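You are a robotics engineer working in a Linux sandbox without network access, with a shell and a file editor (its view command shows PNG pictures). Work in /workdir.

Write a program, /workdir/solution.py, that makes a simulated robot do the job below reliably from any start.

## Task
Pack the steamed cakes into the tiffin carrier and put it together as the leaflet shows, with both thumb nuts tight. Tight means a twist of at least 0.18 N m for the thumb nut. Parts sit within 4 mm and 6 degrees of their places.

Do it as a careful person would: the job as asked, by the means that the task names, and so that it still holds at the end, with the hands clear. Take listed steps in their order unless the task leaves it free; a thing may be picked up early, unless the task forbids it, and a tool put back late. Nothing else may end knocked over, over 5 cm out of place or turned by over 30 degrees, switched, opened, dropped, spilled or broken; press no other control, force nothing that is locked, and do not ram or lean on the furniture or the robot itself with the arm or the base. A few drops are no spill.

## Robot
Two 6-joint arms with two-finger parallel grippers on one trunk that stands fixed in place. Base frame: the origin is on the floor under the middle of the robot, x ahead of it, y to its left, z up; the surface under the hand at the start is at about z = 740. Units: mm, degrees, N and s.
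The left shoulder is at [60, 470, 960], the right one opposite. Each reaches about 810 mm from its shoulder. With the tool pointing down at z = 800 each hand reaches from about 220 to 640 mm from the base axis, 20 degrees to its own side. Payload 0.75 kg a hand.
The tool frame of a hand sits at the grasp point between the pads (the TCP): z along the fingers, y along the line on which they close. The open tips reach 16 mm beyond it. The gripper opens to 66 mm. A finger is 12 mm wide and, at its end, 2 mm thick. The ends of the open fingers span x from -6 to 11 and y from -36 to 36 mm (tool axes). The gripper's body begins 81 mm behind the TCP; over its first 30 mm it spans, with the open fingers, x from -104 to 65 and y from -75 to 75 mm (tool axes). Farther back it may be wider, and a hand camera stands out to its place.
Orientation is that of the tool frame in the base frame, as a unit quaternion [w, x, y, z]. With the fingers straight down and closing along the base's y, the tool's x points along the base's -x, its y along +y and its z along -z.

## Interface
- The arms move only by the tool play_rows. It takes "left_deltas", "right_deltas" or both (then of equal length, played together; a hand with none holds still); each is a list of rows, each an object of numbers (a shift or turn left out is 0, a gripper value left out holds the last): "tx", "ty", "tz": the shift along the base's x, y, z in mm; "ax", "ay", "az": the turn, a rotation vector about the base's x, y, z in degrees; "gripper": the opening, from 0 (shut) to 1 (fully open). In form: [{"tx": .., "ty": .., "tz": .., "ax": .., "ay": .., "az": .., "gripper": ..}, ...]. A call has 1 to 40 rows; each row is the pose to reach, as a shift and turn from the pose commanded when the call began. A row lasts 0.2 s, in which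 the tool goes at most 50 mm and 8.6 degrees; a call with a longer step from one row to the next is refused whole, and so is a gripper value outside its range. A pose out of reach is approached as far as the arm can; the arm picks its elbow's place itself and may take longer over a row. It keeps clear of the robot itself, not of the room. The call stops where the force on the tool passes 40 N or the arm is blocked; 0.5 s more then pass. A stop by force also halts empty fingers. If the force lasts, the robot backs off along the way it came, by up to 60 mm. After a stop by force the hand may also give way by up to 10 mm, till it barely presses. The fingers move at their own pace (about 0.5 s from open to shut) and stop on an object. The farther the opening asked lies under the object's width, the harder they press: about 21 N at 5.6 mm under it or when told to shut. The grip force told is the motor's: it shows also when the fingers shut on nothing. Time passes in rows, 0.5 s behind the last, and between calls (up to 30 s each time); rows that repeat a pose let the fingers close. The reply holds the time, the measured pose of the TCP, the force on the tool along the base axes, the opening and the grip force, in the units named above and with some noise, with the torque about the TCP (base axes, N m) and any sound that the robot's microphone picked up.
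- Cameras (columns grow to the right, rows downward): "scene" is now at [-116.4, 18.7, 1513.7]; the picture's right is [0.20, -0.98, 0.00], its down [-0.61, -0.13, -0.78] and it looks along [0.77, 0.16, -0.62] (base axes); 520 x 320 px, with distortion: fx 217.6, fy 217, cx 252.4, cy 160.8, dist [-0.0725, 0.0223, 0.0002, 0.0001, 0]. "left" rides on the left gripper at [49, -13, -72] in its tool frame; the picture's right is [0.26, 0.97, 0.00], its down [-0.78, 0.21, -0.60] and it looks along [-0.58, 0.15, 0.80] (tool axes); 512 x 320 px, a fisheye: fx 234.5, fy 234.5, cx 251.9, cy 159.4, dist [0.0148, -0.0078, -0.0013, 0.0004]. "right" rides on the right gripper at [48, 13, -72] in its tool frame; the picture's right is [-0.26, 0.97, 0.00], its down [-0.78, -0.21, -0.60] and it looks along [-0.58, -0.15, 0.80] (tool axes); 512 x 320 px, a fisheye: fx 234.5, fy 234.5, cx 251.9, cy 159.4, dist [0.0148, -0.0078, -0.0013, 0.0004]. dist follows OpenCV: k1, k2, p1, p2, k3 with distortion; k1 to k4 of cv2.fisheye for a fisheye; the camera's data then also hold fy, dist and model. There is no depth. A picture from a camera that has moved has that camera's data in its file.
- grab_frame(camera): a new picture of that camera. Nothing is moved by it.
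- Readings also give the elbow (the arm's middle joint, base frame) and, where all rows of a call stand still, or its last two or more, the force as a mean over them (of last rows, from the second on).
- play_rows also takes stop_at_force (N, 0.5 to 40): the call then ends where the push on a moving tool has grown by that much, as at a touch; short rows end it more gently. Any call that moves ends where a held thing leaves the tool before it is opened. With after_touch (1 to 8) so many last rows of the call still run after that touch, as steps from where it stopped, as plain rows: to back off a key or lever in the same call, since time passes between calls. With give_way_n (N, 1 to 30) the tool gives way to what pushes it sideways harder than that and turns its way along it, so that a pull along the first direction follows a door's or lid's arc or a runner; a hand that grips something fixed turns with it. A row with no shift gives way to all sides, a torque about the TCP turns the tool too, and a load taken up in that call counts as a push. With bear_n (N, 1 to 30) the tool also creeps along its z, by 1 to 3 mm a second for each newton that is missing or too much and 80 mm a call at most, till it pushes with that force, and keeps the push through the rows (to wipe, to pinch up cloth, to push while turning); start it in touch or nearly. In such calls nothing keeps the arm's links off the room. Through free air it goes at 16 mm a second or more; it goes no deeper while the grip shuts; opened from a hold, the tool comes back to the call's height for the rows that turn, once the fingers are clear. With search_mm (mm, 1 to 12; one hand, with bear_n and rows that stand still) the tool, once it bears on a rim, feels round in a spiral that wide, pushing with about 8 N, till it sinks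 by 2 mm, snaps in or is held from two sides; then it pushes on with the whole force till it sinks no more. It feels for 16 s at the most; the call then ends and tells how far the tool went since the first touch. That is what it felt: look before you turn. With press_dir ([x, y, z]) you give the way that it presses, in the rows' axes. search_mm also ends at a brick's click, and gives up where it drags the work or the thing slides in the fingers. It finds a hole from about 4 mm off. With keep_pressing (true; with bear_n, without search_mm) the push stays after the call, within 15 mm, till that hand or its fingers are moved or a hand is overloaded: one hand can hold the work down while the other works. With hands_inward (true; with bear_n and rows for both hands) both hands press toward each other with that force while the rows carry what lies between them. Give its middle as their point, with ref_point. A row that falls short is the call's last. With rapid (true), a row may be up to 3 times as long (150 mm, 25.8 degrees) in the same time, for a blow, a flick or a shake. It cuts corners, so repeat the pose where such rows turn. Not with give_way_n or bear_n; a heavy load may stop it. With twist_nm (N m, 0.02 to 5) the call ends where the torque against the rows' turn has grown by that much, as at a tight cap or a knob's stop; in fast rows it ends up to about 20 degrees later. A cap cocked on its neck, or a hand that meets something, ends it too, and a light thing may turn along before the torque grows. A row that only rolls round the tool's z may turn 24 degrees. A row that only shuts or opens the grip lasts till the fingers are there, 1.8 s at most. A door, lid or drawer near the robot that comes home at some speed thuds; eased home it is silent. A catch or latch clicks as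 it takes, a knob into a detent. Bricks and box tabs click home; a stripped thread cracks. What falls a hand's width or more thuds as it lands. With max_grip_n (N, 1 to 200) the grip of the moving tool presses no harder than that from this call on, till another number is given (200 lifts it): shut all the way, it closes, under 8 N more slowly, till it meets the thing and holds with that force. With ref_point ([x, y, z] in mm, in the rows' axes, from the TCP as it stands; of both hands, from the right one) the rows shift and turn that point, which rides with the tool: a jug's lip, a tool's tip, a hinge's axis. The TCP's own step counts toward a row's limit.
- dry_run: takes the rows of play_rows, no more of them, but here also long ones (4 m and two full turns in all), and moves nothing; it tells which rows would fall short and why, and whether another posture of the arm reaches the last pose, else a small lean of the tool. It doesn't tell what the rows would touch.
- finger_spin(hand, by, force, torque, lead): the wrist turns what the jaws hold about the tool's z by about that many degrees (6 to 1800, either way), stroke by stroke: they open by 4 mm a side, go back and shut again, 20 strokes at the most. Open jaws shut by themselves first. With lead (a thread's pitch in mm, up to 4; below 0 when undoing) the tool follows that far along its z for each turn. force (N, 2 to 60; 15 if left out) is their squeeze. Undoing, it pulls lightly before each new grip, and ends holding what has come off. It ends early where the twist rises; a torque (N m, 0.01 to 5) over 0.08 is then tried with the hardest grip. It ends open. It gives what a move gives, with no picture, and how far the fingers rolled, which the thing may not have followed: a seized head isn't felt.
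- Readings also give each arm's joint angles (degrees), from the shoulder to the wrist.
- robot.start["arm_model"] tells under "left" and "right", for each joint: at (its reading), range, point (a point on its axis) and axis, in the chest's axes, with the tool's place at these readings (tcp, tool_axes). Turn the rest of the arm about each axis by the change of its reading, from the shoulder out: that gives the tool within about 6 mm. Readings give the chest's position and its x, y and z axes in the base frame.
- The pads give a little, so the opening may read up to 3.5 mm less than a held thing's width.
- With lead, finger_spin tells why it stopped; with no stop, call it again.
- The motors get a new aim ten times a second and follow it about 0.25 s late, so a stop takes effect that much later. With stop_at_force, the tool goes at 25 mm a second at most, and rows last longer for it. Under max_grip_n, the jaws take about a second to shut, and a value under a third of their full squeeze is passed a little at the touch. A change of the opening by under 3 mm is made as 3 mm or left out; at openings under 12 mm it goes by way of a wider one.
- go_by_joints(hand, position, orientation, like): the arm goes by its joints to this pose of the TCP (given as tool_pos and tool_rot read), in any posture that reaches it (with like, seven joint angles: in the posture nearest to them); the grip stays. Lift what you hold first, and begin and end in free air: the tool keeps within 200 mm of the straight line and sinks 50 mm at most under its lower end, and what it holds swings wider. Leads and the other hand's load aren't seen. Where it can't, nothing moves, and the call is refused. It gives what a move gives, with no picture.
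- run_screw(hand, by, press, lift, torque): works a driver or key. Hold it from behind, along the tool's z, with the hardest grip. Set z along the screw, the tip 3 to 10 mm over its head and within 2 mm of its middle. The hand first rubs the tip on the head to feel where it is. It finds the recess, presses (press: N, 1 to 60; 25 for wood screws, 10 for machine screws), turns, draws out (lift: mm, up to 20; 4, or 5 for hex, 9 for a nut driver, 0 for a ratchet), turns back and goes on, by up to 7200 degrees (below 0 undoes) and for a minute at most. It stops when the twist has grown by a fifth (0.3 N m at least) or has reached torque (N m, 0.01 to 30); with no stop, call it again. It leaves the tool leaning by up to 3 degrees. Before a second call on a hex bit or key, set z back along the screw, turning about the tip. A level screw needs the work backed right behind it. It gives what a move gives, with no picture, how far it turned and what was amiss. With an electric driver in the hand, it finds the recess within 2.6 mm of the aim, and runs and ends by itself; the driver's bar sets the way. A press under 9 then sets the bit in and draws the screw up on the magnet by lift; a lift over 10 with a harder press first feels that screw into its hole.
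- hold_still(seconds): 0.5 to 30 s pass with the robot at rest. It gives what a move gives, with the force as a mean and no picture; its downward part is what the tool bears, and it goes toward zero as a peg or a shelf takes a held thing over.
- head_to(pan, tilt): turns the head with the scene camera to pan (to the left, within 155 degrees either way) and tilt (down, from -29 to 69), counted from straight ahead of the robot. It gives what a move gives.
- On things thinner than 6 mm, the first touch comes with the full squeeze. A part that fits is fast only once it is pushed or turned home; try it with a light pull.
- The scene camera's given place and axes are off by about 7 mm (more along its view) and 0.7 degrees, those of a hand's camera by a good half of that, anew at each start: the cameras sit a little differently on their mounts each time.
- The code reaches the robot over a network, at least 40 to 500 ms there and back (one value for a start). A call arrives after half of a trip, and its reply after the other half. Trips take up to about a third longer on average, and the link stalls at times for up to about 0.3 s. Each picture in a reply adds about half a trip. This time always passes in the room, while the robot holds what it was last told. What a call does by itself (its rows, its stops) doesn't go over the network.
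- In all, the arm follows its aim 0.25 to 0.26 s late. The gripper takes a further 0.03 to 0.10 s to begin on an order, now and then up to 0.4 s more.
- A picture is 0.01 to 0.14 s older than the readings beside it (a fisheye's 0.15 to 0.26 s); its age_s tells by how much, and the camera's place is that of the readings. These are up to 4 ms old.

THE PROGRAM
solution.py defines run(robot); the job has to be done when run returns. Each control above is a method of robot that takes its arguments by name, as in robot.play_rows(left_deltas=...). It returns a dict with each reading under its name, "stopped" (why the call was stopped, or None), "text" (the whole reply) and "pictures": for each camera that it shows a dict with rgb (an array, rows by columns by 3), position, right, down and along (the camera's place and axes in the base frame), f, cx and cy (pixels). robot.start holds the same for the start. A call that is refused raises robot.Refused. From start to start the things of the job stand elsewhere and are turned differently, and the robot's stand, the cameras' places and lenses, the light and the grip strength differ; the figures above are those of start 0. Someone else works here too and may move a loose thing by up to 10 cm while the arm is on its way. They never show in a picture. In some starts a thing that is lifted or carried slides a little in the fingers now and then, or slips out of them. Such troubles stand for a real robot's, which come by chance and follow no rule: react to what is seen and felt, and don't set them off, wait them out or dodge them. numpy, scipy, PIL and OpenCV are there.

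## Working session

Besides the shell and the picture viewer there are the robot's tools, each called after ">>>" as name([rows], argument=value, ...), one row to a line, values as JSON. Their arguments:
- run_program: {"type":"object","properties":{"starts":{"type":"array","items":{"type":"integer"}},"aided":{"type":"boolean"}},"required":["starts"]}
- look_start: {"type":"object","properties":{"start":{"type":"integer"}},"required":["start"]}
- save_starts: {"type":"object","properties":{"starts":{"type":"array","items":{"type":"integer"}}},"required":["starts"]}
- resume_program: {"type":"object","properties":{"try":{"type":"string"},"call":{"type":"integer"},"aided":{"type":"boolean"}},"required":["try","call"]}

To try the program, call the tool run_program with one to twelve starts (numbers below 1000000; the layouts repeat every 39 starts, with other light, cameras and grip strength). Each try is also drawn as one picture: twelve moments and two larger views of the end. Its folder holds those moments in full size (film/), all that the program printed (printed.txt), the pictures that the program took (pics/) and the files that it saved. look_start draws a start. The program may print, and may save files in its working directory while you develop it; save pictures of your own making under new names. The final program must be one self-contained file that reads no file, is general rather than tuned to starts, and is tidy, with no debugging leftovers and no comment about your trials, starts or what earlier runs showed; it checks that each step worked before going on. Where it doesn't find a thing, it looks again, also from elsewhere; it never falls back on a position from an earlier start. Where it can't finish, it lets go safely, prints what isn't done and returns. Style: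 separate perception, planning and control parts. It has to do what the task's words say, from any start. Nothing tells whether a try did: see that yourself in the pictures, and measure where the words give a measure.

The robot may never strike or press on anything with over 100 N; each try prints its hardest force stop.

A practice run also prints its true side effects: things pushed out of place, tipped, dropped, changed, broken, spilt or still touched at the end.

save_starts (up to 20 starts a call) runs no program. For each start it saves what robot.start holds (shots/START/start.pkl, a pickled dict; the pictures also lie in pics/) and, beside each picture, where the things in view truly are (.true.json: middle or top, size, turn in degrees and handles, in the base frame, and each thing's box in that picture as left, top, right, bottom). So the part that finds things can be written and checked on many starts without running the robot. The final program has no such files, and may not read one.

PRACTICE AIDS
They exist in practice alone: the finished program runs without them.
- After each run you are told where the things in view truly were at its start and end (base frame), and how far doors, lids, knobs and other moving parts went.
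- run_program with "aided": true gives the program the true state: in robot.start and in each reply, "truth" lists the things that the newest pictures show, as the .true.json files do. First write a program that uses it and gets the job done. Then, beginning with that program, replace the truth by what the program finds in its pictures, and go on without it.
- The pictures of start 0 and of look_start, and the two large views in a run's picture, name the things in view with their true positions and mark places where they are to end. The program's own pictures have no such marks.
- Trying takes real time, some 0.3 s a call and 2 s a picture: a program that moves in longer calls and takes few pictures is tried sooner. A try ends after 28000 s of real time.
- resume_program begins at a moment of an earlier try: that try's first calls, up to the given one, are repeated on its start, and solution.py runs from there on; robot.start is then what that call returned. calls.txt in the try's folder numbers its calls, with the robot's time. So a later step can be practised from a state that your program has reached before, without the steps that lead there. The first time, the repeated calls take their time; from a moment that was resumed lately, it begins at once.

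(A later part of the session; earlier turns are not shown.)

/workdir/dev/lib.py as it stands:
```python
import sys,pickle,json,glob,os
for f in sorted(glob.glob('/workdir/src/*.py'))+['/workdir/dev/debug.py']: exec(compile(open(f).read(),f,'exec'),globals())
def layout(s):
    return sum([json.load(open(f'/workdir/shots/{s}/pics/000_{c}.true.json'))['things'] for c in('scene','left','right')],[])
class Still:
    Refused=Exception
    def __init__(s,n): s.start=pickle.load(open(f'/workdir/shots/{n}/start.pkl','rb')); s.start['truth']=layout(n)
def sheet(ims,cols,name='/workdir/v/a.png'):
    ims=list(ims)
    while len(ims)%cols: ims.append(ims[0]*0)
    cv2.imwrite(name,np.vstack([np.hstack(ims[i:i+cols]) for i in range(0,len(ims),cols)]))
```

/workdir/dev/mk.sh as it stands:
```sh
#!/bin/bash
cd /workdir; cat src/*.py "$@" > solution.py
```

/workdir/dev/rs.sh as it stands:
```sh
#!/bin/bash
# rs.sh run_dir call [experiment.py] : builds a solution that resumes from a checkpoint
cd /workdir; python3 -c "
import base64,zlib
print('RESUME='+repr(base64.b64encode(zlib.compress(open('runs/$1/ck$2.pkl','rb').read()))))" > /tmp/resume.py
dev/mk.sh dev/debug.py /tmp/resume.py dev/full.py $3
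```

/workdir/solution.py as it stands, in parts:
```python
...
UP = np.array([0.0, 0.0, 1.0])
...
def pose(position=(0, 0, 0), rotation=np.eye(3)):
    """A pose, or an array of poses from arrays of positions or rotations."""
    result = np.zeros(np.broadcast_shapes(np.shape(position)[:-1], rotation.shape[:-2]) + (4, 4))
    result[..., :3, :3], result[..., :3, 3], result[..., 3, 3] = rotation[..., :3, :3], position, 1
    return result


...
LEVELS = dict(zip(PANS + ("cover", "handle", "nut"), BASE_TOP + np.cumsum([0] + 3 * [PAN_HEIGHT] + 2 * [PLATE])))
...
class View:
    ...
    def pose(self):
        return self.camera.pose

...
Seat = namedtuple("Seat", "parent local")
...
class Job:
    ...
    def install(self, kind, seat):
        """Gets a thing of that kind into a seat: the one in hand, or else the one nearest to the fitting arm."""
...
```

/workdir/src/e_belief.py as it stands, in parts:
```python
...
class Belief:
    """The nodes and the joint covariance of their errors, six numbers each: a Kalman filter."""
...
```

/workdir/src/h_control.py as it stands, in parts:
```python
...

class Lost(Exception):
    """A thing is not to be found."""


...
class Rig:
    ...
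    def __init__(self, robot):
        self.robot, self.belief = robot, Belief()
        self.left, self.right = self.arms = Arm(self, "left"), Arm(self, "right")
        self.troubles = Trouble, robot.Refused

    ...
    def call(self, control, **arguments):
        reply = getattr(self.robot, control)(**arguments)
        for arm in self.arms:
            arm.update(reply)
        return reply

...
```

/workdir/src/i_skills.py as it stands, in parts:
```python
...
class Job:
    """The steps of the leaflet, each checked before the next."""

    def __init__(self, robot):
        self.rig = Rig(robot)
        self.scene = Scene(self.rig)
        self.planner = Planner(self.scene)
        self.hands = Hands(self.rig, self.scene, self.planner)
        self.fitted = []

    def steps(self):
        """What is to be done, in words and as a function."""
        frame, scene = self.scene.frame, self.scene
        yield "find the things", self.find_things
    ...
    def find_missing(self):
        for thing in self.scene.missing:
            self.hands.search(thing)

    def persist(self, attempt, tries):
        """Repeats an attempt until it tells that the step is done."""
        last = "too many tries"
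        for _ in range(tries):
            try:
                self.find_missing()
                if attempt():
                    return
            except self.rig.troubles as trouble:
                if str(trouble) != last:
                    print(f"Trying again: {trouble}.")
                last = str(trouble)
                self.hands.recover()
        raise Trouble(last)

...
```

```bash
cd /workdir; cat src/d_view.py src/e_belief.py
```

```text
# ======================================================================================
# Perception: pictures, and fitting the shapes to them
# ======================================================================================

MEAN_COLOUR = np.array([entry[:3] for entry in COLOURS.values()], float)
COLOUR_SPREAD = [entry[3] for entry in COLOURS.values()]
MISFIT = 9.0
BOARD_OUTWARDS = {MATERIAL[name] for name in ("board", "board side", "table")}      # numbered in this order


def camera_pose(picture):
    """Where the robot reads its camera to be; z runs along the view."""
    axes = np.column_stack([picture[name] for name in ("right", "down", "along")])
    return pose(picture["position"], Rotation.from_matrix(axes).as_matrix())


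class View:
    """One picture with its lens, and the estimated pose of the camera that took it."""

    def __init__(self, picture, camera):
        self.raw = np.asarray(picture["rgb"], np.float32)
        self.image = self.raw
        self.focal = np.array([picture["f"], picture.get("fy", picture["f"])])
        self.middle = np.array([picture["cx"], picture["cy"]])
        self.fisheye = picture.get("model") == "fisheye"
        dist = np.r_[picture.get("dist", []), np.zeros(5)]
        self.dist = dist[:4] if self.fisheye else dist[[0, 1, 4]]
        self.camera = camera
        self.grid = np.dstack(np.meshgrid(*map(np.arange, self.raw.shape[1::-1])))
        self.free = np.ones(self.raw.shape[:2], bool)
        self.misfits = {}

    @property
    def pose(self):
        return self.camera.pose

    def warmth(self):
        """How much redder than blue each pixel is; this tells the wooden table from the board in any light."""
        smooth = cv2.GaussianBlur(self.raw, (0, 0), 1)
        return (smooth[..., 0] - smooth[..., 2]) / (smooth.sum(2) + 30)

    def bent(self, x):
        return x * (1 + sum(k * x ** (2 * i + 2) for i, k in enumerate(self.dist)))

    def project_local(self, points):
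        side = np.maximum(np.hypot(points[..., 0], points[..., 1]), 1e-9)
        angle = np.minimum(np.arctan2(side, points[..., 2]), 1.45 if self.fisheye else 1.15)
        radius = self.bent(angle if self.fisheye else np.tan(angle))
        return points[..., :2] * (radius / side)[..., None] * self.focal + self.middle

    def project(self, points):
        return self.project_local(apply(inverse(self.pose), points))

    def rays(self, pixels):
        """Directions in the base frame."""
        flat = (np.asarray(pixels, float) - self.middle) / self.focal
        radius = np.maximum(norm(flat, axis=-1), 1e-9)
        x = radius.copy()
        for _ in range(8):
            x += radius - self.bent(x)
        angle = x if self.fisheye else np.arctan(x)
        local = np.concatenate([flat * (np.sin(angle) / radius)[..., None], np.cos(angle)[..., None]], -1)
        return local @ self.pose[:3, :3].T

    def on_plane(self, pixels, z):
        rays = self.rays(pixels)
        return self.pose[:3, 3] + rays * ((z - self.pose[2, 3]) / np.minimum(rays[..., 2:], -1e-3))

    def inside(self, pixels, margin=2):
        size = np.array(self.raw.shape[1::-1])
        ok = ((pixels >= margin) & (pixels <= size - 1 - margin)).all(-1)
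        return ok & (norm(pixels - self.middle, axis=-1) < 250 - margin) if self.fisheye else ok

    def shows(self, pixels, margin=2):
        """Whether the pixels lie in the picture and clear of the robot."""
        ok = self.inside(pixels, margin)
        index = np.where(ok[..., None], np.rint(pixels), 0).astype(int)
        return ok & self.free[index[..., 1], index[..., 0]]

    def sample(self, pixels, image=None):
        image = self.image if image is None else image
        flat = pixels.reshape(-1, 2).astype(np.float32)
        padded = np.vstack([flat, np.zeros((256 - len(flat) % 256, 2), np.float32)]).reshape(-1, 256, 2)
        values = cv2.remap(image, padded, None, cv2.INTER_LINEAR, borderMode=cv2.BORDER_REPLICATE)
        return values.reshape((-1,) + image.shape[2:])[:len(flat)].reshape(pixels.shape[:-1] + image.shape[2:])

    def misfit(self, material):
        """How badly the colour of each pixel suits a material, from 0 to MISFIT."""
        if material not in self.misfits:
            colour, spread = MEAN_COLOUR[material], COLOUR_SPREAD[material]
            along = np.maximum(self.image @ np.float32(unit(colour)), 1)
            off = np.maximum((self.image ** 2).sum(2) - along ** 2, 0)
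            value = off / (((0.04 + 0.08 * spread) * along) ** 2 + 16) + (np.log(along / norm(colour)) / (spread + 0.15)) ** 2
            self.misfits[material] = np.minimum(value, 3 if material == MATERIAL["unknown"] else MISFIT)
        return self.misfits[material]

    def misfit_at(self, pixels, materials):
        """The same for an array of pixels, with one material for each entry along its last axis."""
        result = np.zeros(pixels.shape[:-1])
        for material in np.unique(materials):
            result[..., materials == material] = self.sample(pixels[..., materials == material, :], self.misfit(material))
        return result

    def hide(self, outlines, margin):
        """Marks the pixels behind some convex bodies, each given by points on it."""
        covered = np.zeros(self.free.shape, np.uint8)
        for points in outlines:
            local = apply(inverse(self.pose), points)
            if (local[:, 2] > 0).sum() > 2:
                pixels = np.rint(self.project_local(local[local[:, 2] > 0])).astype(np.int32)
                cv2.fillConvexPoly(covered, cv2.convexHull(pixels), 1)
        self.free &= cv2.dilate(covered, np.ones((2 * margin + 1,) * 2, np.uint8)) == 0


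def cast(things, eye, rays):
    """Per ray: the distance to the first thing, that thing's index and the material."""
    depth = np.full(len(rays), np.inf)
    owner = np.full(len(rays), -1)
    material = np.full(len(rays), MATERIAL["unknown"])
    for index, thing in enumerate(things):
        at = thing.pose
        local_eye, local_rays = apply(inverse(at), eye), rays @ at[:3, :3]
        for solid in thing.solids:
            to_centre = solid.centre - local_eye
            grazing = to_centre @ to_centre - solid.reach ** 2
            near = np.flatnonzero(local_rays @ to_centre > (np.sqrt(grazing) if grazing > 0 else -np.inf))
            if len(near):
                distance, hit = solid.cast(local_eye, local_rays[near])
                first = distance < depth[near]
                near = near[first]
                depth[near], owner[near], material[near] = distance[first], index, hit[first]
    return depth, owner, material


def visible_edges(view, things, chosen, spacing=3.0):
    """Edge points of the chosen things that should show, with the materials on both sides."""
    eye = view.pose[:3, 3]
    parts = []
    for thing in chosen:
        index, at = things.index(thing), thing.pose
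        edges = [solid.edges(apply(inverse(at), eye)) for solid in thing.solids]
        piece = np.repeat(np.arange(len(edges)), [len(points) for points, _ in edges])
        local, steps = (np.vstack(part) for part in zip(*edges))
        pixels = view.project(apply(at, local))
        tangent = view.project(apply(at, local + steps)) - pixels
        travelled = np.cumsum(np.minimum(norm(tangent, axis=1), spacing)) // spacing
        keep = np.flatnonzero((np.diff(travelled, prepend=-1) > 0) & view.shows(pixels, 4))
        parts.append((np.full(len(keep), index), 20 * index + piece[keep], local[keep], pixels[keep],
                      unit(tangent[keep] @ [[0, 1], [-1, 0]]), norm(apply(at, local[keep]) - eye, axis=1)))
    owner, piece, local, pixels, normal, distance = (np.concatenate(part) for part in zip(*parts))
    probes = pixels + np.array([-0.9, 0.9, -3.2, 3.2])[:, None, None] * normal
    depth, hit, material = (a.reshape(4, -1) for a in cast(things, eye, view.rays(probes.reshape(-1, 2))))
    depth, mine, slack = depth[:2] - distance, hit[:2] == owner, 3 + 0.035 * distance
    keep = (mine & (np.abs(depth) < 3 * slack)).any(0) & (material[0] != material[1])
    keep &= (depth.max(0) > -0.4 * slack) & (mine | (depth > -0.3 * slack)).all(0) & (depth.min(0) > -3 * slack)
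    shades = np.einsum("knc,nc->kn", MEAN_COLOUR[material], CONTRAST[material[0], material[1]])
    keep &= np.maximum(shades[0] - shades[2], shades[3] - shades[1]) <= 0.7 * (shades[1] - shades[0])
    return dict(owner=owner[keep], piece=piece[keep], local=local[keep], pixels=pixels[keep], normal=normal[keep],
                material=material[:2].T[keep])


def match_edges(view, edges, reach):
    """Finds each edge along its normal; gives the offsets and how clear the finds are."""
    offsets = np.arange(-reach - 2, reach + 2.1, 0.5)
    normal = edges["normal"]
    tangent = normal @ [[0, 1], [-1, 0]]
    line = edges["pixels"][:, None] + offsets[:, None] * normal[:, None]
    profile = sum(view.sample(line + k * tangent[:, None]) for k in (-1, 0, 1)) / 3
    step = (profile[:, 6:] + profile[:, 5:-1] + profile[:, 4:-2] - profile[:, 2:-4] - profile[:, 1:-5] - profile[:, :-6]) / 3
    offsets, line = offsets[3:-3], line[:, 3:-3]
    first, second = edges["material"].T
    expected = CONTRAST[first, second]
    signed = np.einsum("nlc,nc->nl", step, expected)
    strength = np.where(expected.any(1)[:, None], signed, norm(step, axis=2)) * view.shows(line, 3)
    inner = strength[:, 1:-1]
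    peak = (inner >= strength[:, :-2]) & (inner > strength[:, 2:]) & (inner > 5)
    score = np.where(peak, np.sqrt(np.abs(inner)) * np.exp(-0.5 * (offsets[1:-1] / (0.7 * reach)) ** 2), 0)
    rows, best = np.arange(len(score)), score.argmax(1) + 1
    before, at, after = (strength[rows, best + k] for k in (-1, 0, 1))
    fine = 0.25 * (before - after) / np.minimum(before - 2 * at + after, -1e-6)
    return offsets[best] + np.clip(fine, -0.5, 0.5), np.where(score.max(1) > 0, np.clip(at / 30, 0, 1), 0)


def contrast_table():
    """For each pair of materials, the colour direction that tells them apart best."""
    scatter = [np.outer(colour, colour) * spread ** 2 + np.eye(3) * 14 ** 2 for *colour, spread in COLOURS.values()]
    table = np.zeros((len(scatter), len(scatter), 3))
    for i, j in itertools.permutations(range(len(scatter)), 2):
        if MATERIAL["unknown"] not in (i, j) or MATERIAL["robot"] in (i, j):
            both = scatter[i] + scatter[j]
            table[i, j] = unit(np.linalg.solve(0.25 * both + np.eye(3) * 15 ** 2, MEAN_COLOUR[j] - MEAN_COLOUR[i]))
    return table


CONTRAST = contrast_table()


def edge_maps(view, edges, reach):
    """For each edge point, a map of how much the picture around it looks like that edge."""
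    smooth = cv2.GaussianBlur(view.image, (0, 0), 0.8)
    slopes = np.dstack([cv2.Sobel(smooth, cv2.CV_32F, 1, 0), cv2.Sobel(smooth, cv2.CV_32F, 0, 1)]) / 8
    slopes /= norm(slopes, axis=2, keepdims=True) + 4
    seen = view.shows(view.grid)
    padded = np.pad(slopes * seen[..., None], ((reach, reach), (reach, reach), (0, 0)))
    hidden = np.pad(~seen, reach, constant_values=True)
    warmth, maps = np.pad(view.warmth, reach + 5, mode="edge"), []
    for (u, v), normal, pair in zip(np.rint(edges["pixels"]).astype(int), edges["normal"], edges["material"]):
        window = np.s_[v:v + 2 * reach + 1, u:u + 2 * reach + 1]
        across = padded[window][..., :3] * np.float32(normal[0]) + padded[window][..., 3:] * np.float32(normal[1])
        expected = CONTRAST[tuple(pair)].astype(np.float32)
        likeness = np.maximum(across @ expected, 0) ** 2 if expected.any() else 0.6 * (across ** 2).sum(2)
        if set(pair) <= BOARD_OUTWARDS:
            du, dv = np.rint(5 * normal * np.sign(pair[1] - pair[0])).astype(int)
            inside, outside = (warmth[5 + s * dv:, 5 + s * du:][window] for s in SIDES)
            likeness = likeness * np.clip((outside - inside) / 0.06, 0, 1)
        maps.append(np.where(hidden[window], 0.12, likeness))
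    return np.array(maps, np.float32)


class Node:
    """Something whose pose is estimated: it rides on a parent, or stands in the room if that is None."""

    solids = ()

    def __init__(self, local, parent=None):
        self.local, self.parent, self.slot = local, parent, None

    @property
    def pose(self):
        return self.local if self.parent is None else self.parent.pose @ self.local

    @property
    def place(self):
        return self.pose[:3, 3]

    def nudged(self, local, step):
        return moved(local, step)

    def effect(self):
        """How a small step of the node, in its parent's axes, moves it in the room."""
        return np.eye(6) if self.parent is None else np.kron(np.eye(2), self.parent.pose[:3, :3])

    def rides_on(self, other):
        """Whether this is the other node, or moves with it."""
        return self is other or self.parent is not None and self.parent.rides_on(other)


class Thing(Node):
    """The board, the table, a cake or a part of the carrier."""

    def __init__(self, kind):
        super().__init__(np.eye(4))
        self.kind, self.family, self.found = kind, kind.split()[-1], False
        self.small = kind in TIPPED_SOLIDS
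        self.failures, self.rests = 0, []   # how often a move of it went wrong, and where it was parked upright
        self.askew = False                  # it may sit crooked in the fingers, and is to be gripped anew

    @property
    def solids(self):
        return (TIPPED_SOLIDS if self.small and tilt_of(self.pose) > 38 else SOLIDS)[self.kind]

    def spread(self, across, up=0.0, tilt=0.0, yaw=0.0):
        """Steps for Belief.loosen; a round thing gets none about its own axis."""
        steps = np.diag(np.array([across, across, up, tilt, tilt, tilt if self.small else yaw], float))
        if self.small:
            steps[3:, 3:] -= tilt * np.outer(self.local[:3, 2], self.local[:3, 2])
        return steps


class Linkage(Node):
    """An arm's tool, known from the readings and the estimated errors of the six joint angles."""

    def __init__(self, chain):
        super().__init__(np.zeros(6))
        self.chain, self.joints, self.read = chain, None, None
        self.known = None, None, None

    @property
    def pose(self):
        if self.known[0] is not self.local or self.known[1] is not self.read:
            change = self.chain.tool(self.joints + self.local) @ inverse(self.chain.tool(self.joints))
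            self.known = self.local, self.read, change @ self.read
        return self.known[2]

    def nudged(self, local, step):
        return local + step

    def effect(self):
        return self.chain.jacobian(self.joints + self.local)


class Belief:
    """The nodes and the joint covariance of their errors, six numbers each: a Kalman filter."""

    def __init__(self):
        self.nodes = []
        self.covariance = np.zeros((0, 0))

    def add(self, node, spread):
        self.covariance = np.pad(self.covariance, (0, 6))
        node.slot = slice(6 * len(self.nodes), 6 * len(self.nodes) + 6)
        self.nodes.append(node)
        self.loosen(node, spread)
        return node

    def loosen(self, node, spread):
        """Adds doubt: six standard deviations of the node's own step, or a matrix of such steps."""
        modes = np.diag(spread) if np.ndim(spread) == 1 else spread
        self.covariance[node.slot, node.slot] += modes @ modes.T

    def fade(self, node, share):
        """Keeps only a share of what the node's error has in common with its past."""
        self.covariance[node.slot] *= share
        self.covariance[:, node.slot] *= share

    def relax(self, node, home, spread, share):
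        """Lets a node that wanders about a home pose keep only a share of its offset."""
        node.local = moved(home, share * step_between(home, node.local))
        self.fade(node, share)
        self.loosen(node, spread * np.sqrt(1 - share ** 2))

    def put(self, node, local, spread, parent=None):
        """Starts afresh on a node's pose."""
        node.local, node.parent = local, parent
        self.fade(node, 0)
        self.loosen(node, spread)

    def slope(self, node):
        """How the errors of all nodes move this one in the room."""
        result = np.zeros((6, len(self.covariance))) if node.parent is None else self.carried(node.parent, node.place)
        result[:, node.slot] = node.effect()
        return result

    def carried(self, node, point):
        """How the errors move a point that rides on the node."""
        return carry_matrix(point - node.place) @ self.slope(node)

    def attach(self, node, parent):
        """Lets the node ride on another parent from now on, where it is."""
        at, slope = node.pose, self.slope(node)
        node.parent = parent
        node.local = at if parent is None else inverse(parent.pose) @ at
        change = np.eye(len(self.covariance))
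        change[node.slot] = node.effect().T @ (slope if parent is None else slope - self.carried(parent, at[:3, 3]))
        self.covariance = change @ self.covariance @ change.T

    def doubt(self, node, other, point=None):
        """Standard deviations of where a point of one node is, and how it is turned, beside another."""
        point = node.place if point is None else point
        slope = self.carried(node, point) - self.carried(other, point)
        return np.sqrt(np.abs(np.diag(slope @ self.covariance @ slope.T)))

    def saved(self):
        return [node.local for node in self.nodes], self.covariance.copy()

    def restore(self, saved, steps=None):
        self.covariance = saved[1].copy()
        for node, local in zip(self.nodes, saved[0]):
            node.local = local if steps is None else node.nudged(local, steps[node.slot])


class Fit:
    """Corrects the belief by one picture, matching the edges of the chosen things.

    The other things only hide what lies behind them.
    """

    EDGES_PER_PIECE = 60    # the errors along one solid's edges do not average out beyond so many

    def __init__(self, belief, view, things, chosen):
        self.belief, self.view, self.things, self.chosen = belief, view, list(things), list(chosen)
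        self.before = belief.saved()
        self.modes = root_of(belief.covariance)
        self.x = np.zeros(self.modes.shape[1])
        self.spread = np.eye(len(self.x))
        self.edges, self.good = None, None

    def set(self, x):
        self.x = x
        self.belief.restore(self.before, self.modes @ x)

    def slopes(self, edges):
        """How each mode of the belief moves each edge point in the picture."""
        result = np.zeros((len(edges["owner"]), 2, len(self.x)))
        camera = self.view.camera
        for index in np.unique(edges["owner"]):
            thing, mine = self.things[index], edges["owner"] == index
            points = apply(thing.pose, edges["local"][mine])
            gains = (self.view.project(points[:, None] + 0.01 * np.eye(3)) - edges["pixels"][mine, None]) * 100
            gains = gains.transpose(0, 2, 1)
            gains = np.dstack([gains, np.radians(np.cross((points - thing.place)[:, None], gains))])
            result[mine] = gains @ ((self.belief.slope(thing) - self.belief.carried(camera, thing.place)) @ self.modes)
        return result

    def search(self, particles=800):
        """Looks for the best match anywhere within the belief's doubt."""
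        edges = visible_edges(self.view, self.things, self.chosen)
        if len(edges["owner"]) < 8:
            return self
        edges = {key: value[::len(value) // 300 + 1] for key, value in edges.items()}
        slopes = self.slopes(edges)
        reach = int(min(2.5 * np.percentile(norm(slopes, axis=2), 80), 45))
        if reach < 3:
            return self
        count, reach = len(slopes), max(reach, 6)
        stiffness, axes = np.linalg.eigh(np.einsum("nik,nil->kl", slopes, slopes) / count)
        main = np.flatnonzero(stiffness > min(0.5, stiffness[-1] / 2))[-9:]
        stiffness, axes = stiffness[main], axes[:, main]
        slopes = (slopes @ axes).reshape(2 * count, -1)
        maps, rng = edge_maps(self.view, edges, reach), np.random.default_rng(0)
        crowd = np.vstack([np.zeros(len(main)), 1.2 * rng.normal(size=(3 * particles, len(main)))])
        for blur in [b for b in (7, 5, 4, 3, 2, 1.5, 1, 0.7) if b <= 0.4 * reach]:
            size = 2 * int(0.6 * blur) + 1
            stack = cv2.dilate(maps.reshape(-1, maps.shape[2]), np.ones((size, size), np.uint8))
            stack = cv2.GaussianBlur(stack, (0, 0), 0.5 * blur).reshape(maps.shape)
            stride = 1 / np.sqrt(stiffness / (0.5 * blur) ** 2 + 6)
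            for _ in range(3):
                at = np.clip(np.rint(slopes @ crowd.T).astype(int) + reach, 0, 2 * reach)
                score = stack[np.arange(count)[:, None], at[1::2], at[::2]].mean(0)
                best = crowd[np.argsort(0.002 * ((crowd + self.x @ axes) ** 2).sum(1) - score)[:particles // 16]]
                crowd = np.repeat(best, 15, 0)
                crowd = np.vstack([best, crowd + stride * rng.normal(size=crowd.shape)])
        self.set(self.x + axes @ crowd[0])
        return self

    def refine(self, reaches=(4, 3, 2, 2)):
        """Pulls the edges onto the picture's, paying less and less heed to strays."""
        for reach in reaches:
            edges = visible_edges(self.view, self.things, self.chosen)
            offset, clearness = match_edges(self.view, edges, reach)
            slopes = np.einsum("ni,nik->nk", edges["normal"], self.slopes(edges))
            share = 1 / (1 + np.bincount(edges["piece"])[edges["piece"]] / self.EDGES_PER_PIECE)
            step = np.zeros(len(self.x))
            for scale in (0.6 * reach, 0.4 * reach, 0.3 * reach):
                weight = 2 * share * clearness / (1 + ((offset - slopes @ step) / scale) ** 2) ** 2
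                self.spread = np.linalg.inv(slopes.T * weight @ slopes + np.eye(len(step)))
                step = self.spread @ (slopes.T @ (weight * offset) - self.x)
            self.set(self.x + step)
            self.edges, self.good = edges, (clearness > 0.25) & (np.abs(offset - slopes @ step) < 1.3)
        return self

    def support(self, *things):
        """How many edge points of these things should show, and which share of them was found."""
        mine = np.isin(self.edges["owner"], [self.things.index(thing) for thing in things])
        return mine.sum(), self.good[mine].sum() / max(mine.sum(), 1)

    def keep(self):
        self.set(self.x)
        self.belief.covariance = self.modes @ self.spread @ self.modes.T

    def undo(self):
        self.belief.restore(self.before)
```

```bash
cd /workdir; cat dev/debug.py dev/full.py dev/fake.py
```

```text
# ---------------- dev only ----------------
import pickle, time
np.set_printoptions(linewidth=220,suppress=True,precision=1)
KIND=lambda n:n.replace('tiffin ','').replace('steamed ','').replace('carrying ','').replace('thumb ','').replace('black work ','')
DRAW=True; LOUD=False; LOGF=None
def log(*a):
    if LOGF: print(*a,file=LOGF,flush=True)
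    elif LOUD: print(*a)
class Tap:
    """records calls"""
    def __init__(s,robot): s._r=robot; s.start=robot.start; s.Refused=robot.Refused; s.log=[]; s.reply={}; s.n=0; s.truth=robot.start.get('truth'); s.t=0
    def __getattr__(s,k):
        if k.startswith('__'): raise AttributeError(k)
        f=getattr(s._r,k)
        def g(**a):
            r=f(**a); s.n+=1; s.truth=r.get('truth') or s.truth; s.t=r.get('time_s',s.t)
            s.log.append((k,a,{x:({c:{y:w for y,w in p.items() if y!='rgb'} for c,p in v.items()} if x=='pictures' else v) for x,v in r.items()}))
            if k!='grab_frame': s.reply=r
            if k=='grab_frame': s.log[-1][2]['jpg']=cv2.imencode('.png',r['pictures'][a['camera']]['rgb'])[1]
            if r.get('stopped'): log(f'  [{s.n}] stopped:',r['stopped'])
            for l in r.get('text','').split('\n'):
                if l.startswith('heard'): log(f'  [{s.n}] SOUND',l)
            return r
        return g
    def save(s): pickle.dump(dict(start=s.start,log=s.log),open('log.pkl','wb'))
def overlay(view,things,scale=2):
    im=cv2.resize(np.clip(view.raw,0,255).astype(np.uint8)[...,::-1],None,fx=scale,fy=scale,interpolation=cv2.INTER_CUBIC)
    e=visible_edges(view,things,[t for t in things if t.kind!='table']); off,cl=match_edges(view,e,2)
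    for p,o,c in zip(e['pixels'],off,cl):
        cv2.circle(im,tuple(np.rint(((p+.5)*scale-.5)*4).astype(int)),int(scale*1.6),(0,255,0) if c>.25 and abs(o)<1.3 else (0,0,255),-1,cv2.LINE_AA,2)
    return im
def show(p): return f'{p[:3,3]} yaw {yaw_of(p):.1f} tilt {tilt_of(p):.1f}'
def middle(t): return apply(t.pose,[0,0,(SKINS[t.kind][:,2].max())/2]) if t.kind in SKINS else t.place
def versus(t,truth):
    c=[x for x in truth or [] if KIND(x['name'])==t.kind]
    if not c: return ''
    x=min(c,key=lambda x:norm(middle(t)-x['centre']))
    return f"true{np.round(middle(t)-x['centre']).astype(int)} tilt {tilt_of(t.pose):.0f}/{x.get('tilt',0)}"+('' if t.small else f" dyaw {wrap(yaw_of(t.pose)-x['yaw'],180):.0f}")
_hv=Scene.hand_view
def hand_view(self,*a): self.last=_hv(self,*a); return self.last
Scene.hand_view=hand_view
_look=Scene.correct
def look(self,view,focus):
    t0=time.process_time(); had=self.things; r=_look(self,view,focus); R=self.rig.robot; n=R.n
    if DRAW: cv2.imwrite(f'o{n:04d}.jpg',overlay(self.last,self.things),[1,85])
    bad=[(t.kind,int(c),round(float(s),2)) for t,(c,s) in self.seen.items() if 12<c<1e9 and s<.45 and t not in focus]
    log(f'  [{n}] t={R.t:.0f} look {time.process_time()-t0:.1f}s',*[f'{t.kind} {self.seen[t][0]:.0f} {self.seen[t][1]:.2f} {versus(t,R.truth)};' for t in focus if t in self.seen],'BAD '+str(bad) if bad else '')
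    for t in self.things:
        if t not in had or self.seen.get(t,(0,))[0]>1e9: log('     FOUND',t.kind,show(t.pose),versus(t,R.truth))
    return r
Scene.correct=look
HIST=[]
SHORT=lambda t:''.join(w[0] for w in t.kind.split()) if ' ' in t.kind else t.kind[:3]
def wrapm(cls,name,after=None,before=None):
    f=getattr(cls,name)
    def g(self,*a,**k):
        if before: before(self,*a,**k)
        t0=time.process_time(); r=f(self,*a,**k)
        if after: after(self,r,time.process_time()-t0,*a,**k)
        return r
    setattr(cls,name,g)
def _tr(self,r,dt,thing,seat=None,keep_out=None):
    if r is None: log('  PLAN none',thing.kind); return
    at=steady_pose(thing)@r.grasp; to=r.goal@(r.grasp if r.arm.held or not thing.small else Hands.unspun(r.grasp))
    log(f'  PLAN {thing.kind} {show(thing.pose)} {r.arm.name} {"held" if r.arm.held else "pick"} -> {"seat" if r.seat else "park"} {show(r.goal)} cost {r.cost:.1f} lean {180-tilt_of(at):.0f}>{180-tilt_of(to):.0f} ({dt:.1f}s)')
    if r.arm.held and (not r.seat or r.cost>8): HIST.append(f'{SHORT(thing)}{"" if r.seat else "/"+r.arm.name[0]}:{r.cost:.0f}')
wrapm(Planner,'transfer',_tr)
def _si(self,r,dt,fixed):
    d=step_between(self.scene.frame.pose,r[0]); reach=norm(apply(r[0],[(s*SPAN,0,0) for s in SIDES])[:,:2]-self.fitter.chain.shoulder[:2],axis=1)
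    log(f'  SITE {show(r[0])} move {d[[0,1,5]]} reach {reach} blockers {[t.kind for t in r[1]]} ({dt:.1f}s)')
    if not r[1]: HIST.append(f'haul({d[0]:.0f},{d[1]:.0f},{d[5]:.0f})' if d.any() and norm(d)>1 else f'reach{reach.max():.0f}')
wrapm(Planner,'site',_si)
wrapm(Hands,'thread',lambda self,r,dt,arm,*a: log('   THREADED'))
def _ns(self,r,dt,angle,step,twist):
    if r[1] or r[2] or step<10: log(f'   STROKE {r[0]:.0f} stop {r[1]} aside {r[2]} twist {twist:.2f} q6 {self.arm.linkage.joints[5]}',[(x['centre'][2],x['yaw']) for x in self.hands.rig.robot.truth or [] if 'nut' in x['name'] and x['centre'][2]>900])
wrapm(Nutting,'stroke',_ns)
wrapm(Nutting,'watch',lambda self,r,dt,*a: log(f'     nut {self.nut.local[:3,3]-self.seat.local[:3,3]} in tool {apply(inverse(self.arm.pose),self.nut.place+9.5*UP)} frame {show(self.scene.frame.pose)}'))
wrapm(Arm,'settle',lambda self,r,dt,target,*a,**k: log('   settled',step_between(target,self.pose)))

def _sr(self,r,dt,thing,seat): log(f'   SITS {thing.kind} off {thing.local[:3,3]-seat.local[:3,3]} tilt {tilt_of(thing.local):.1f}',versus(thing,self.rig.robot.truth))
wrapm(Job,'check_seat',_sr)
def _tk(self,r,dt,arm,thing,grasp,opening): log(f'   TAKE {thing.kind} {r} gap {arm.gap}')
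wrapm(Hands,'take',_tk)
def _ch(self,r,dt,arm,*o):
    t=arm.held; log(f'     in hand {t.local[:3,3]} axis {t.local[:3,2]*57.3} gap {arm.gap}'+(f' rel {show(inverse(self.scene.frame.pose)@t.pose)} F {self.rig.robot.reply.get(arm.name+"_ft_force")}' if o else ''))
wrapm(Hands,'check_hold',_ch)
_run=run
RESUME=globals().get('RESUME')
def snapshot(job):
    b=job.rig.belief; ix=lambda n:None if n is None else b.nodes.index(n)
    return dict(saved=b.saved(),parents=[ix(n.parent) for n in b.nodes],found=[(t.found,t.failures,t.rests,t.askew) for t in job.scene.stock],fitted=[ix(t) for t in job.fitted],gains=job.scene.gains,
      arms=[(a.aim,ix(a.held),a.told_mount,a.linkage.joints,a.linkage.read,a.gap,a.chain.shoulder) for a in job.rig.arms])
def restore(job,d):
    b=job.rig.belief; nd=lambda i:None if i is None else b.nodes[i]
    b.restore(d['saved']); job.fitted=[nd(i) for i in d['fitted']]; job.scene.gains=d['gains']
    for n,p in zip(b.nodes,d['parents']): n.parent=nd(p)
    for t,f in zip(job.scene.stock,d['found']): t.found,t.failures,t.rests,t.askew=(*f,[],False)[:4]
    for a,x in zip(job.rig.arms,d['arms']): a.aim,h,a.told_mount,a.linkage.joints,a.linkage.read,a.gap,_=x; a.held=nd(h)
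def run(robot):
    global LOGF
    import traceback,builtins,base64,zlib
    LOGF=open('log.txt','w'); R=Tap(robot); t0=time.time(); ck=None
    if RESUME:
        ck=pickle.loads(zlib.decompress(base64.b64decode(RESUME))); R.n=ck['n']; R.t=R.start['time_s']
        R.start={**ck['start'],**{k:v for k,v in R.start.items() if k!='pictures'}}
    def both(*a): log('PRINT',*a); builtins.print(*a)
    globals()['print']=lambda *a,**k: builtins.print(*a,**k) if k else both(*a)
    st=Job.steps
    def mark(job,i):
        s={k:v for k,v in R.start.items() if k not in('truth','text')}; s['pictures']={c:{y:w for y,w in p.items() if y!='rgb'} for c,p in s['pictures'].items()}
        pickle.dump(dict(n=R.n,step=i,start=s,state=snapshot(job)),open(f'ck{R.n}.pkl','wb'))
    def steps(self):
        globals()['MARK2']=lambda job:mark(job,99)
        if ck: restore(self,ck['state'])
        if ck and 'experiment' in globals(): yield 'experiment',lambda:experiment(self,R); return
        for i,(w,f) in enumerate(st(self)):
            if not ck or i>=ck['step']: yield w,(lambda i=i,w=w,f=f:(log(f'== {w} [{R.n}] t={R.t:.0f}'),globals().update(MARK=lambda:mark(self,i)),mark(self,i),f()))
    Job.steps=steps
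    for cls,name in((Hands,'fit'),(Nutting,'__enter__')): wrapm(cls,name,before=lambda self,*a,name=name,**k:(log(f'  -- {name} [{R.n}]'),globals().get('MARK',int)()))
    try: _run(R)
    except Exception: print(traceback.format_exc()[-900:])
    finally: R.save(); print(f'robot {R.t:.0f}s real {time.time()-t0:.0f}s cpu {time.process_time():.0f}s calls {R.n}',*HIST)
# offline test of the planner with a kinematic robot and perfect perception
from lib import *
import lib, traceback
lib.DRAW=False
class Fake:
    class Refused(Exception): pass
    def __init__(s,n):
        s.start=Still(n).start; s.t=0; s.n=0; s.truth=None; s.reply={}
        s.chain={k:Chain(np.add(s.start['chest position'],s.start['arm_model'][k]['point'][1])) for k in('left','right')}
        s.at={k:s.chain[k].tool(np.delete(s.start[k+'_joint angles'],2)) for k in s.chain}; s.gap={k:66 for k in s.chain}
    def answer(s):
        r=dict(stopped=None,time_s=s.t)
        for k in s.chain:
            q=s.chain[k].joints(s.at[k]); q=q+s.arms[k].sag(q+s.arms[k].sag(q)); at=s.chain[k].tool(q); x=Rotation.from_matrix(at[:3,:3]).as_quat()
            r.update({k+'_joint angles':np.insert(q,2,0),k+'_tool_pos':at[:3,3],k+'_tool_rot':[x[3],*x[:3]],k+'_finger_gap':s.gap[k]})
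        return r
    def play_rows(s,left_deltas=None,right_deltas=None,**o):
        k='left' if left_deltas else 'right'; rows=left_deltas or right_deltas; a=prev=s.at[k]; s.n+=1
        assert 0<len(rows)<=40
        for r in rows:
            p=moved(a,np.array([r.get(x,0) for x in('tx','ty','tz','ax','ay','az')])); d=step_between(prev,p)
            roll=norm(d[:3])<1e-6 and abs(abs(unit(d[3:])@p[:3,2])-1)<1e-4
            if norm(d[:3])>50 or norm(d[3:])>(24 if roll else 8.6): raise s.Refused(f'step {d}')
            q=s.chain[k].joints(p)
            if s.chain[k].slack(q).min()<-4: log('    SLACK',k,q)
            prev=p
            if 'gripper' in r: s.gap[k]=r['gripper']*66 or s.width
        s.at[k]=prev; s.t+=.2*len(rows)+.8
        return s.answer()
def setup(n):
    R=Fake(n); job=Job(R); sc=job.scene; used=[]; R.arms={a.name:a for a in job.rig.arms}; R.at={k:a.command(a.aim) for k,a in R.arms.items()}
    for t in sc.stock:
        if t.kind=='table': continue
        x=next(x for x in layout(n) if KIND(x['name'])==t.kind and x['centre'] not in used); used.append(x['centre'])
        c=np.array(x['centre'],float)
        if t.kind=='board': at=flat_pose(c[0],c[1],749,x['yaw'])
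        else:
            rot=about(2,x['yaw'])
            if x['tilt']>5 and t.small:
                l=apply(inverse(sc.board.pose),c); k=np.argmax(np.abs(l[:2])-BOARD_HALF); out=sc.board.pose[:3,k]*np.sign(l[k])
                rot=turn(np.cross(UP,out)*x['tilt'])
            at=pose(c,rot)@pose((0,0,-SKINS[t.kind][:,2].max()/2))
            if x['tilt']<=5: at[2,3]=sc.ground(at[:3,3])
        job.rig.belief.put(t,at,np.zeros(6)); sc.accept(t)
    job.find_things=lambda: job.hands.survey()
    def look(arm,*f,**k): R.t+=.8; sc.seen={t:(100,1) for t in f}; return True
    sc.look=look; sc.inspect=look
    tk=job.hands.take
    def take(arm,thing,*a): g=GRIPS[thing.family]; R.width=(g.least+g.most)/2; return tk(arm,thing,*a)
    job.hands.take=take
    def down(self): self.nut.local=self.seat.local; log('   stroke',self.arm.linkage.joints)
    Nutting.run_down=Nutting.tighten=down
    return R,job
if __name__=='__main__':
    lib.print=lambda *a,**k: __import__('builtins').print(*a,**k) if lib.LOUD or k else None
    args=[a for a in sys.argv[1:] if a!='-v']; lib.LOUD='-v' in sys.argv
    for n in map(int,args) if args else range(39):
        t0=time.time(); R,job=setup(n); HIST.clear()
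        try:
            for words,step in job.steps(): log(words); step()
            job.finish(); res='ok'
        except Trouble as e: res=f'FAIL {words}: {e}'
        print(n,res,f'robot {R.t:.0f}s cpu {time.time()-t0:.0f}s',' '.join(HIST),flush=True)
```

```bash
cd /workdir; cat dev/lib.py; python3 - <<'E'
import re
p='src/h_control.py'; s=open(p).read()
s=s.replace('''class Lost(Exception):
    """A thing is not to be found."""''','''class Hopeless(Exception):
    """A step cannot be done: a thing is not to be found, or time is up."""''')
s=s.replace('''        self.robot, self.belief = robot, Belief()
''','''        self.robot, self.belief, self.time = robot, Belief(), 0.0
''')
s=s.replace('''        reply = getattr(self.robot, control)(**arguments)
''','''        reply = getattr(self.robot, control)(**arguments)
        self.time = reply["time_s"]
''')
open(p,'w').write(s)
p='src/i_skills.py'; s=open(p).read()
s=s.replace('Lost','Hopeless')
s=s.replace('''    """The steps of the leaflet, each checked before the next."""

''','''    """The steps of the leaflet, each checked before the next."""

    TIME_LIMIT = 4000

''')
s=s.replace('''        for _ in range(tries):
            try:
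                self.find_missing()
''','''        for _ in range(tries):
            if self.rig.time > self.TIME_LIMIT:
                raise Hopeless("time is up")
            try:
                self.find_missing()
''')
open(p,'w').write(s)
E
grep -n Lost src/*.py dev/*.py; sed -i 's/^_run=run$/Job.TIME_LIMIT=2200\n_run=run/' dev/debug.py dev/full.py; grep -n TIME_LIMIT dev/*.py; cd dev; (OMP_NUM_THREADS=1 timeout 500 python3 fake.py 34 19 1 8 > /tmp/f1.txt 2>&1 &  OMP_NUM_THREADS=1 timeout 500 python3 fake.py 16 27 9 25 > /tmp/f2.txt 2>&1; wait); cat /tmp/f1.txt /tmp/f2.txt
```

```text
import sys,pickle,json,glob,os
for f in sorted(glob.glob('/workdir/src/*.py'))+['/workdir/dev/debug.py']: exec(compile(open(f).read(),f,'exec'),globals())
def layout(s):
    return sum([json.load(open(f'/workdir/shots/{s}/pics/000_{c}.true.json'))['things'] for c in('scene','left','right')],[])
class Still:
    Refused=Exception
    def __init__(s,n): s.start=pickle.load(open(f'/workdir/shots/{n}/start.pkl','rb')); s.start['truth']=layout(n)
def sheet(ims,cols,name='/workdir/v/a.png'):
    ims=list(ims)
    while len(ims)%cols: ims.append(ims[0]*0)
    cv2.imwrite(name,np.vstack([np.hstack(ims[i:i+cols]) for i in range(0,len(ims),cols)]))
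dev/full.py:1:Job.TIME_LIMIT=2200
34 ok robot 785s cpu 43s han/l:6 nut/l:8 haul(-120,15,-15) reach527 gc/r:14 yp/r:41 bc/r:14 pc/r:13 nut/l:9 nut/l:8
19 ok robot 690s cpu 22s haul(-30,45,0) reach525 gc/r:9 yp/r:9 bc/r:8 pc/r:7 nut/l:9
1 ok robot 798s cpu 57s han/l:6 nut/l:8 haul(-120,45,0) reach526 gc/l:15 gc/r:16 yp/r:18 bc/r:15 pc/r:15 nut/l:8
8 ok robot 766s cpu 25s pc/l:6 haul(30,330,0) pp/l:7 haul(-60,-60,-15) reach533 gc/r:10 yp/r:22 bc/r:8 pc/r:9
16 ok robot 759s cpu 24s pp/l:7 han/l:8 haul(-105,120,0) reach521 gc/r:11 yp/r:13 bc/r:9 pc/r:9 nut/l:8
27 ok robot 687s cpu 24s haul(30,180,0) reach524 gc/r:9 yp/r:8 bc/r:8 pc/r:7
9 ok robot 741s cpu 29s nut/l:8 haul(-30,240,0) reach525 gc/l:8 gc/r:10 yp/r:19 bc/r:9 pc/r:9
25 ok robot 698s cpu 18s pp/l:11 haul(-15,255,0) reach537 gc/r:13 yp/r:34 bc/r:11 pc/r:11
```

```bash
cd /workdir; ls runs/021_start19/ck*.pkl | head -20; cat > /tmp/exp1.py <<'E'
def experiment(job,R):
    frame=job.scene.frame
    job.install("green pan", Seat(frame, pose(LEVELS["green pan"] * UP)))
E
dev/rs.sh 021_start19 39 /tmp/exp1.py; python3 -c "import ast;ast.parse(open('solution.py').read())"
```

```text
runs/021_start19/ck0.pkl
runs/021_start19/ck1011.pkl
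runs/021_start19/ck127.pkl
runs/021_start19/ck1271.pkl
runs/021_start19/ck143.pkl
runs/021_start19/ck1532.pkl
runs/021_start19/ck156.pkl
runs/021_start19/ck162.pkl
runs/021_start19/ck174.pkl
runs/021_start19/ck1793.pkl
runs/021_start19/ck197.pkl
runs/021_start19/ck2055.pkl
runs/021_start19/ck211.pkl
runs/021_start19/ck2315.pkl
runs/021_start19/ck233.pkl
runs/021_start19/ck248.pkl
runs/021_start19/ck255.pkl
runs/021_start19/ck2576.pkl
runs/021_start19/ck265.pkl
runs/021_start19/ck2835.pkl
```

>>> resume_program(try="021_start19", call=39, aided=true)

```text
start 19: the program ran to its end; ended at 156 s after 30 calls; force stops 0; side effects: none; picture: runs/024_start19/film.png
truly, at the start (base frame, mm): tiffin frame middle [543.0, 204.0, 842.0], turned -104.0 degrees; green tiffin pan middle [591.0, 557.0, 774.0], turned -16.0 degrees; green steamed cake middle [326.0, 541.0, 768.0], turned 58.0 degrees; green steamed cake middle [432.0, -176.0, 768.0], turned 37.0 degrees; yellow tiffin pan middle [525.0, -33.0, 774.0], turned -90.0 degrees; brown steamed cake middle [445.0, 550.0, 768.0], turned -90.0 degrees; brown steamed cake middle [503.0, -219.0, 768.0], turned -172.0 degrees; pink tiffin pan middle [367.0, 403.0, 774.0], turned -90.0 degrees; pink steamed cake middle [382.0, 623.0, 763.0], turned 30.0 degrees; pink steamed cake middle [309.0, -190.0, 768.0], turned -174.0 degrees; tiffin cover middle [358.0, 2.0, 760.0], turned -4.0 degrees; carrying handle middle [387.0, 185.0, 778.0], turned -90.0 degrees; thumb nut middle [593.0, 392.0, 756.0], turned 179.0 degrees; thumb nut middle [295.0, 111.0, 756.0], turned -116.0 degrees; black work board middle [445.0, 185.0, 744.0], turned -90.0 degrees; prayer mat middle [470.0, -395.0, 742.0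], its own corners [[292.0, -277.0, 741.0], [292.0, -516.0, 741.0], [649.0, -519.0, 741.0], [649.0, -271.0, 741.0]], 100% lying open
truly, at the end (base frame, mm): tiffin frame middle [543.0, 204.0, 842.0], turned -104.0 degrees; green tiffin pan middle [542.0, 204.0, 790.0], turned 76.0 degrees; green steamed cake middle [326.0, 541.0, 768.0], turned 58.0 degrees; green steamed cake middle [432.0, -176.0, 768.0], turned 37.0 degrees; yellow tiffin pan middle [525.0, -33.0, 774.0], turned -90.0 degrees; brown steamed cake middle [445.0, 550.0, 768.0], turned -90.0 degrees; brown steamed cake middle [503.0, -219.0, 768.0], turned -173.0 degrees; pink tiffin pan middle [367.0, 403.0, 774.0], turned -90.0 degrees; pink steamed cake middle [382.0, 623.0, 763.0], turned 30.0 degrees; pink steamed cake middle [309.0, -190.0, 768.0], turned -174.0 degrees; tiffin cover middle [358.0, 2.0, 760.0], turned -4.0 degrees; carrying handle middle [387.0, 185.0, 778.0], turned -90.0 degrees; thumb nut middle [593.0, 392.0, 756.0], turned 179.0 degrees; thumb nut middle [295.0, 111.0, 756.0], turned -116.0 degrees; prayer mat middle [470.0, -395.0, 742.0], its own corners [[292.0, -277.0, 741.0], [292.0, -516.0, 741.0], [649.0, -519.0, 741.0], [649.0, -271.0, 741.0]], 100% lying open; black work board middle [445.0, 185.0, 744.0], turned -90.0 degrees
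The carrier is packed and put together, and both thumb nuts are tight.
robot 156s real 120s cpu 7s calls 69
```

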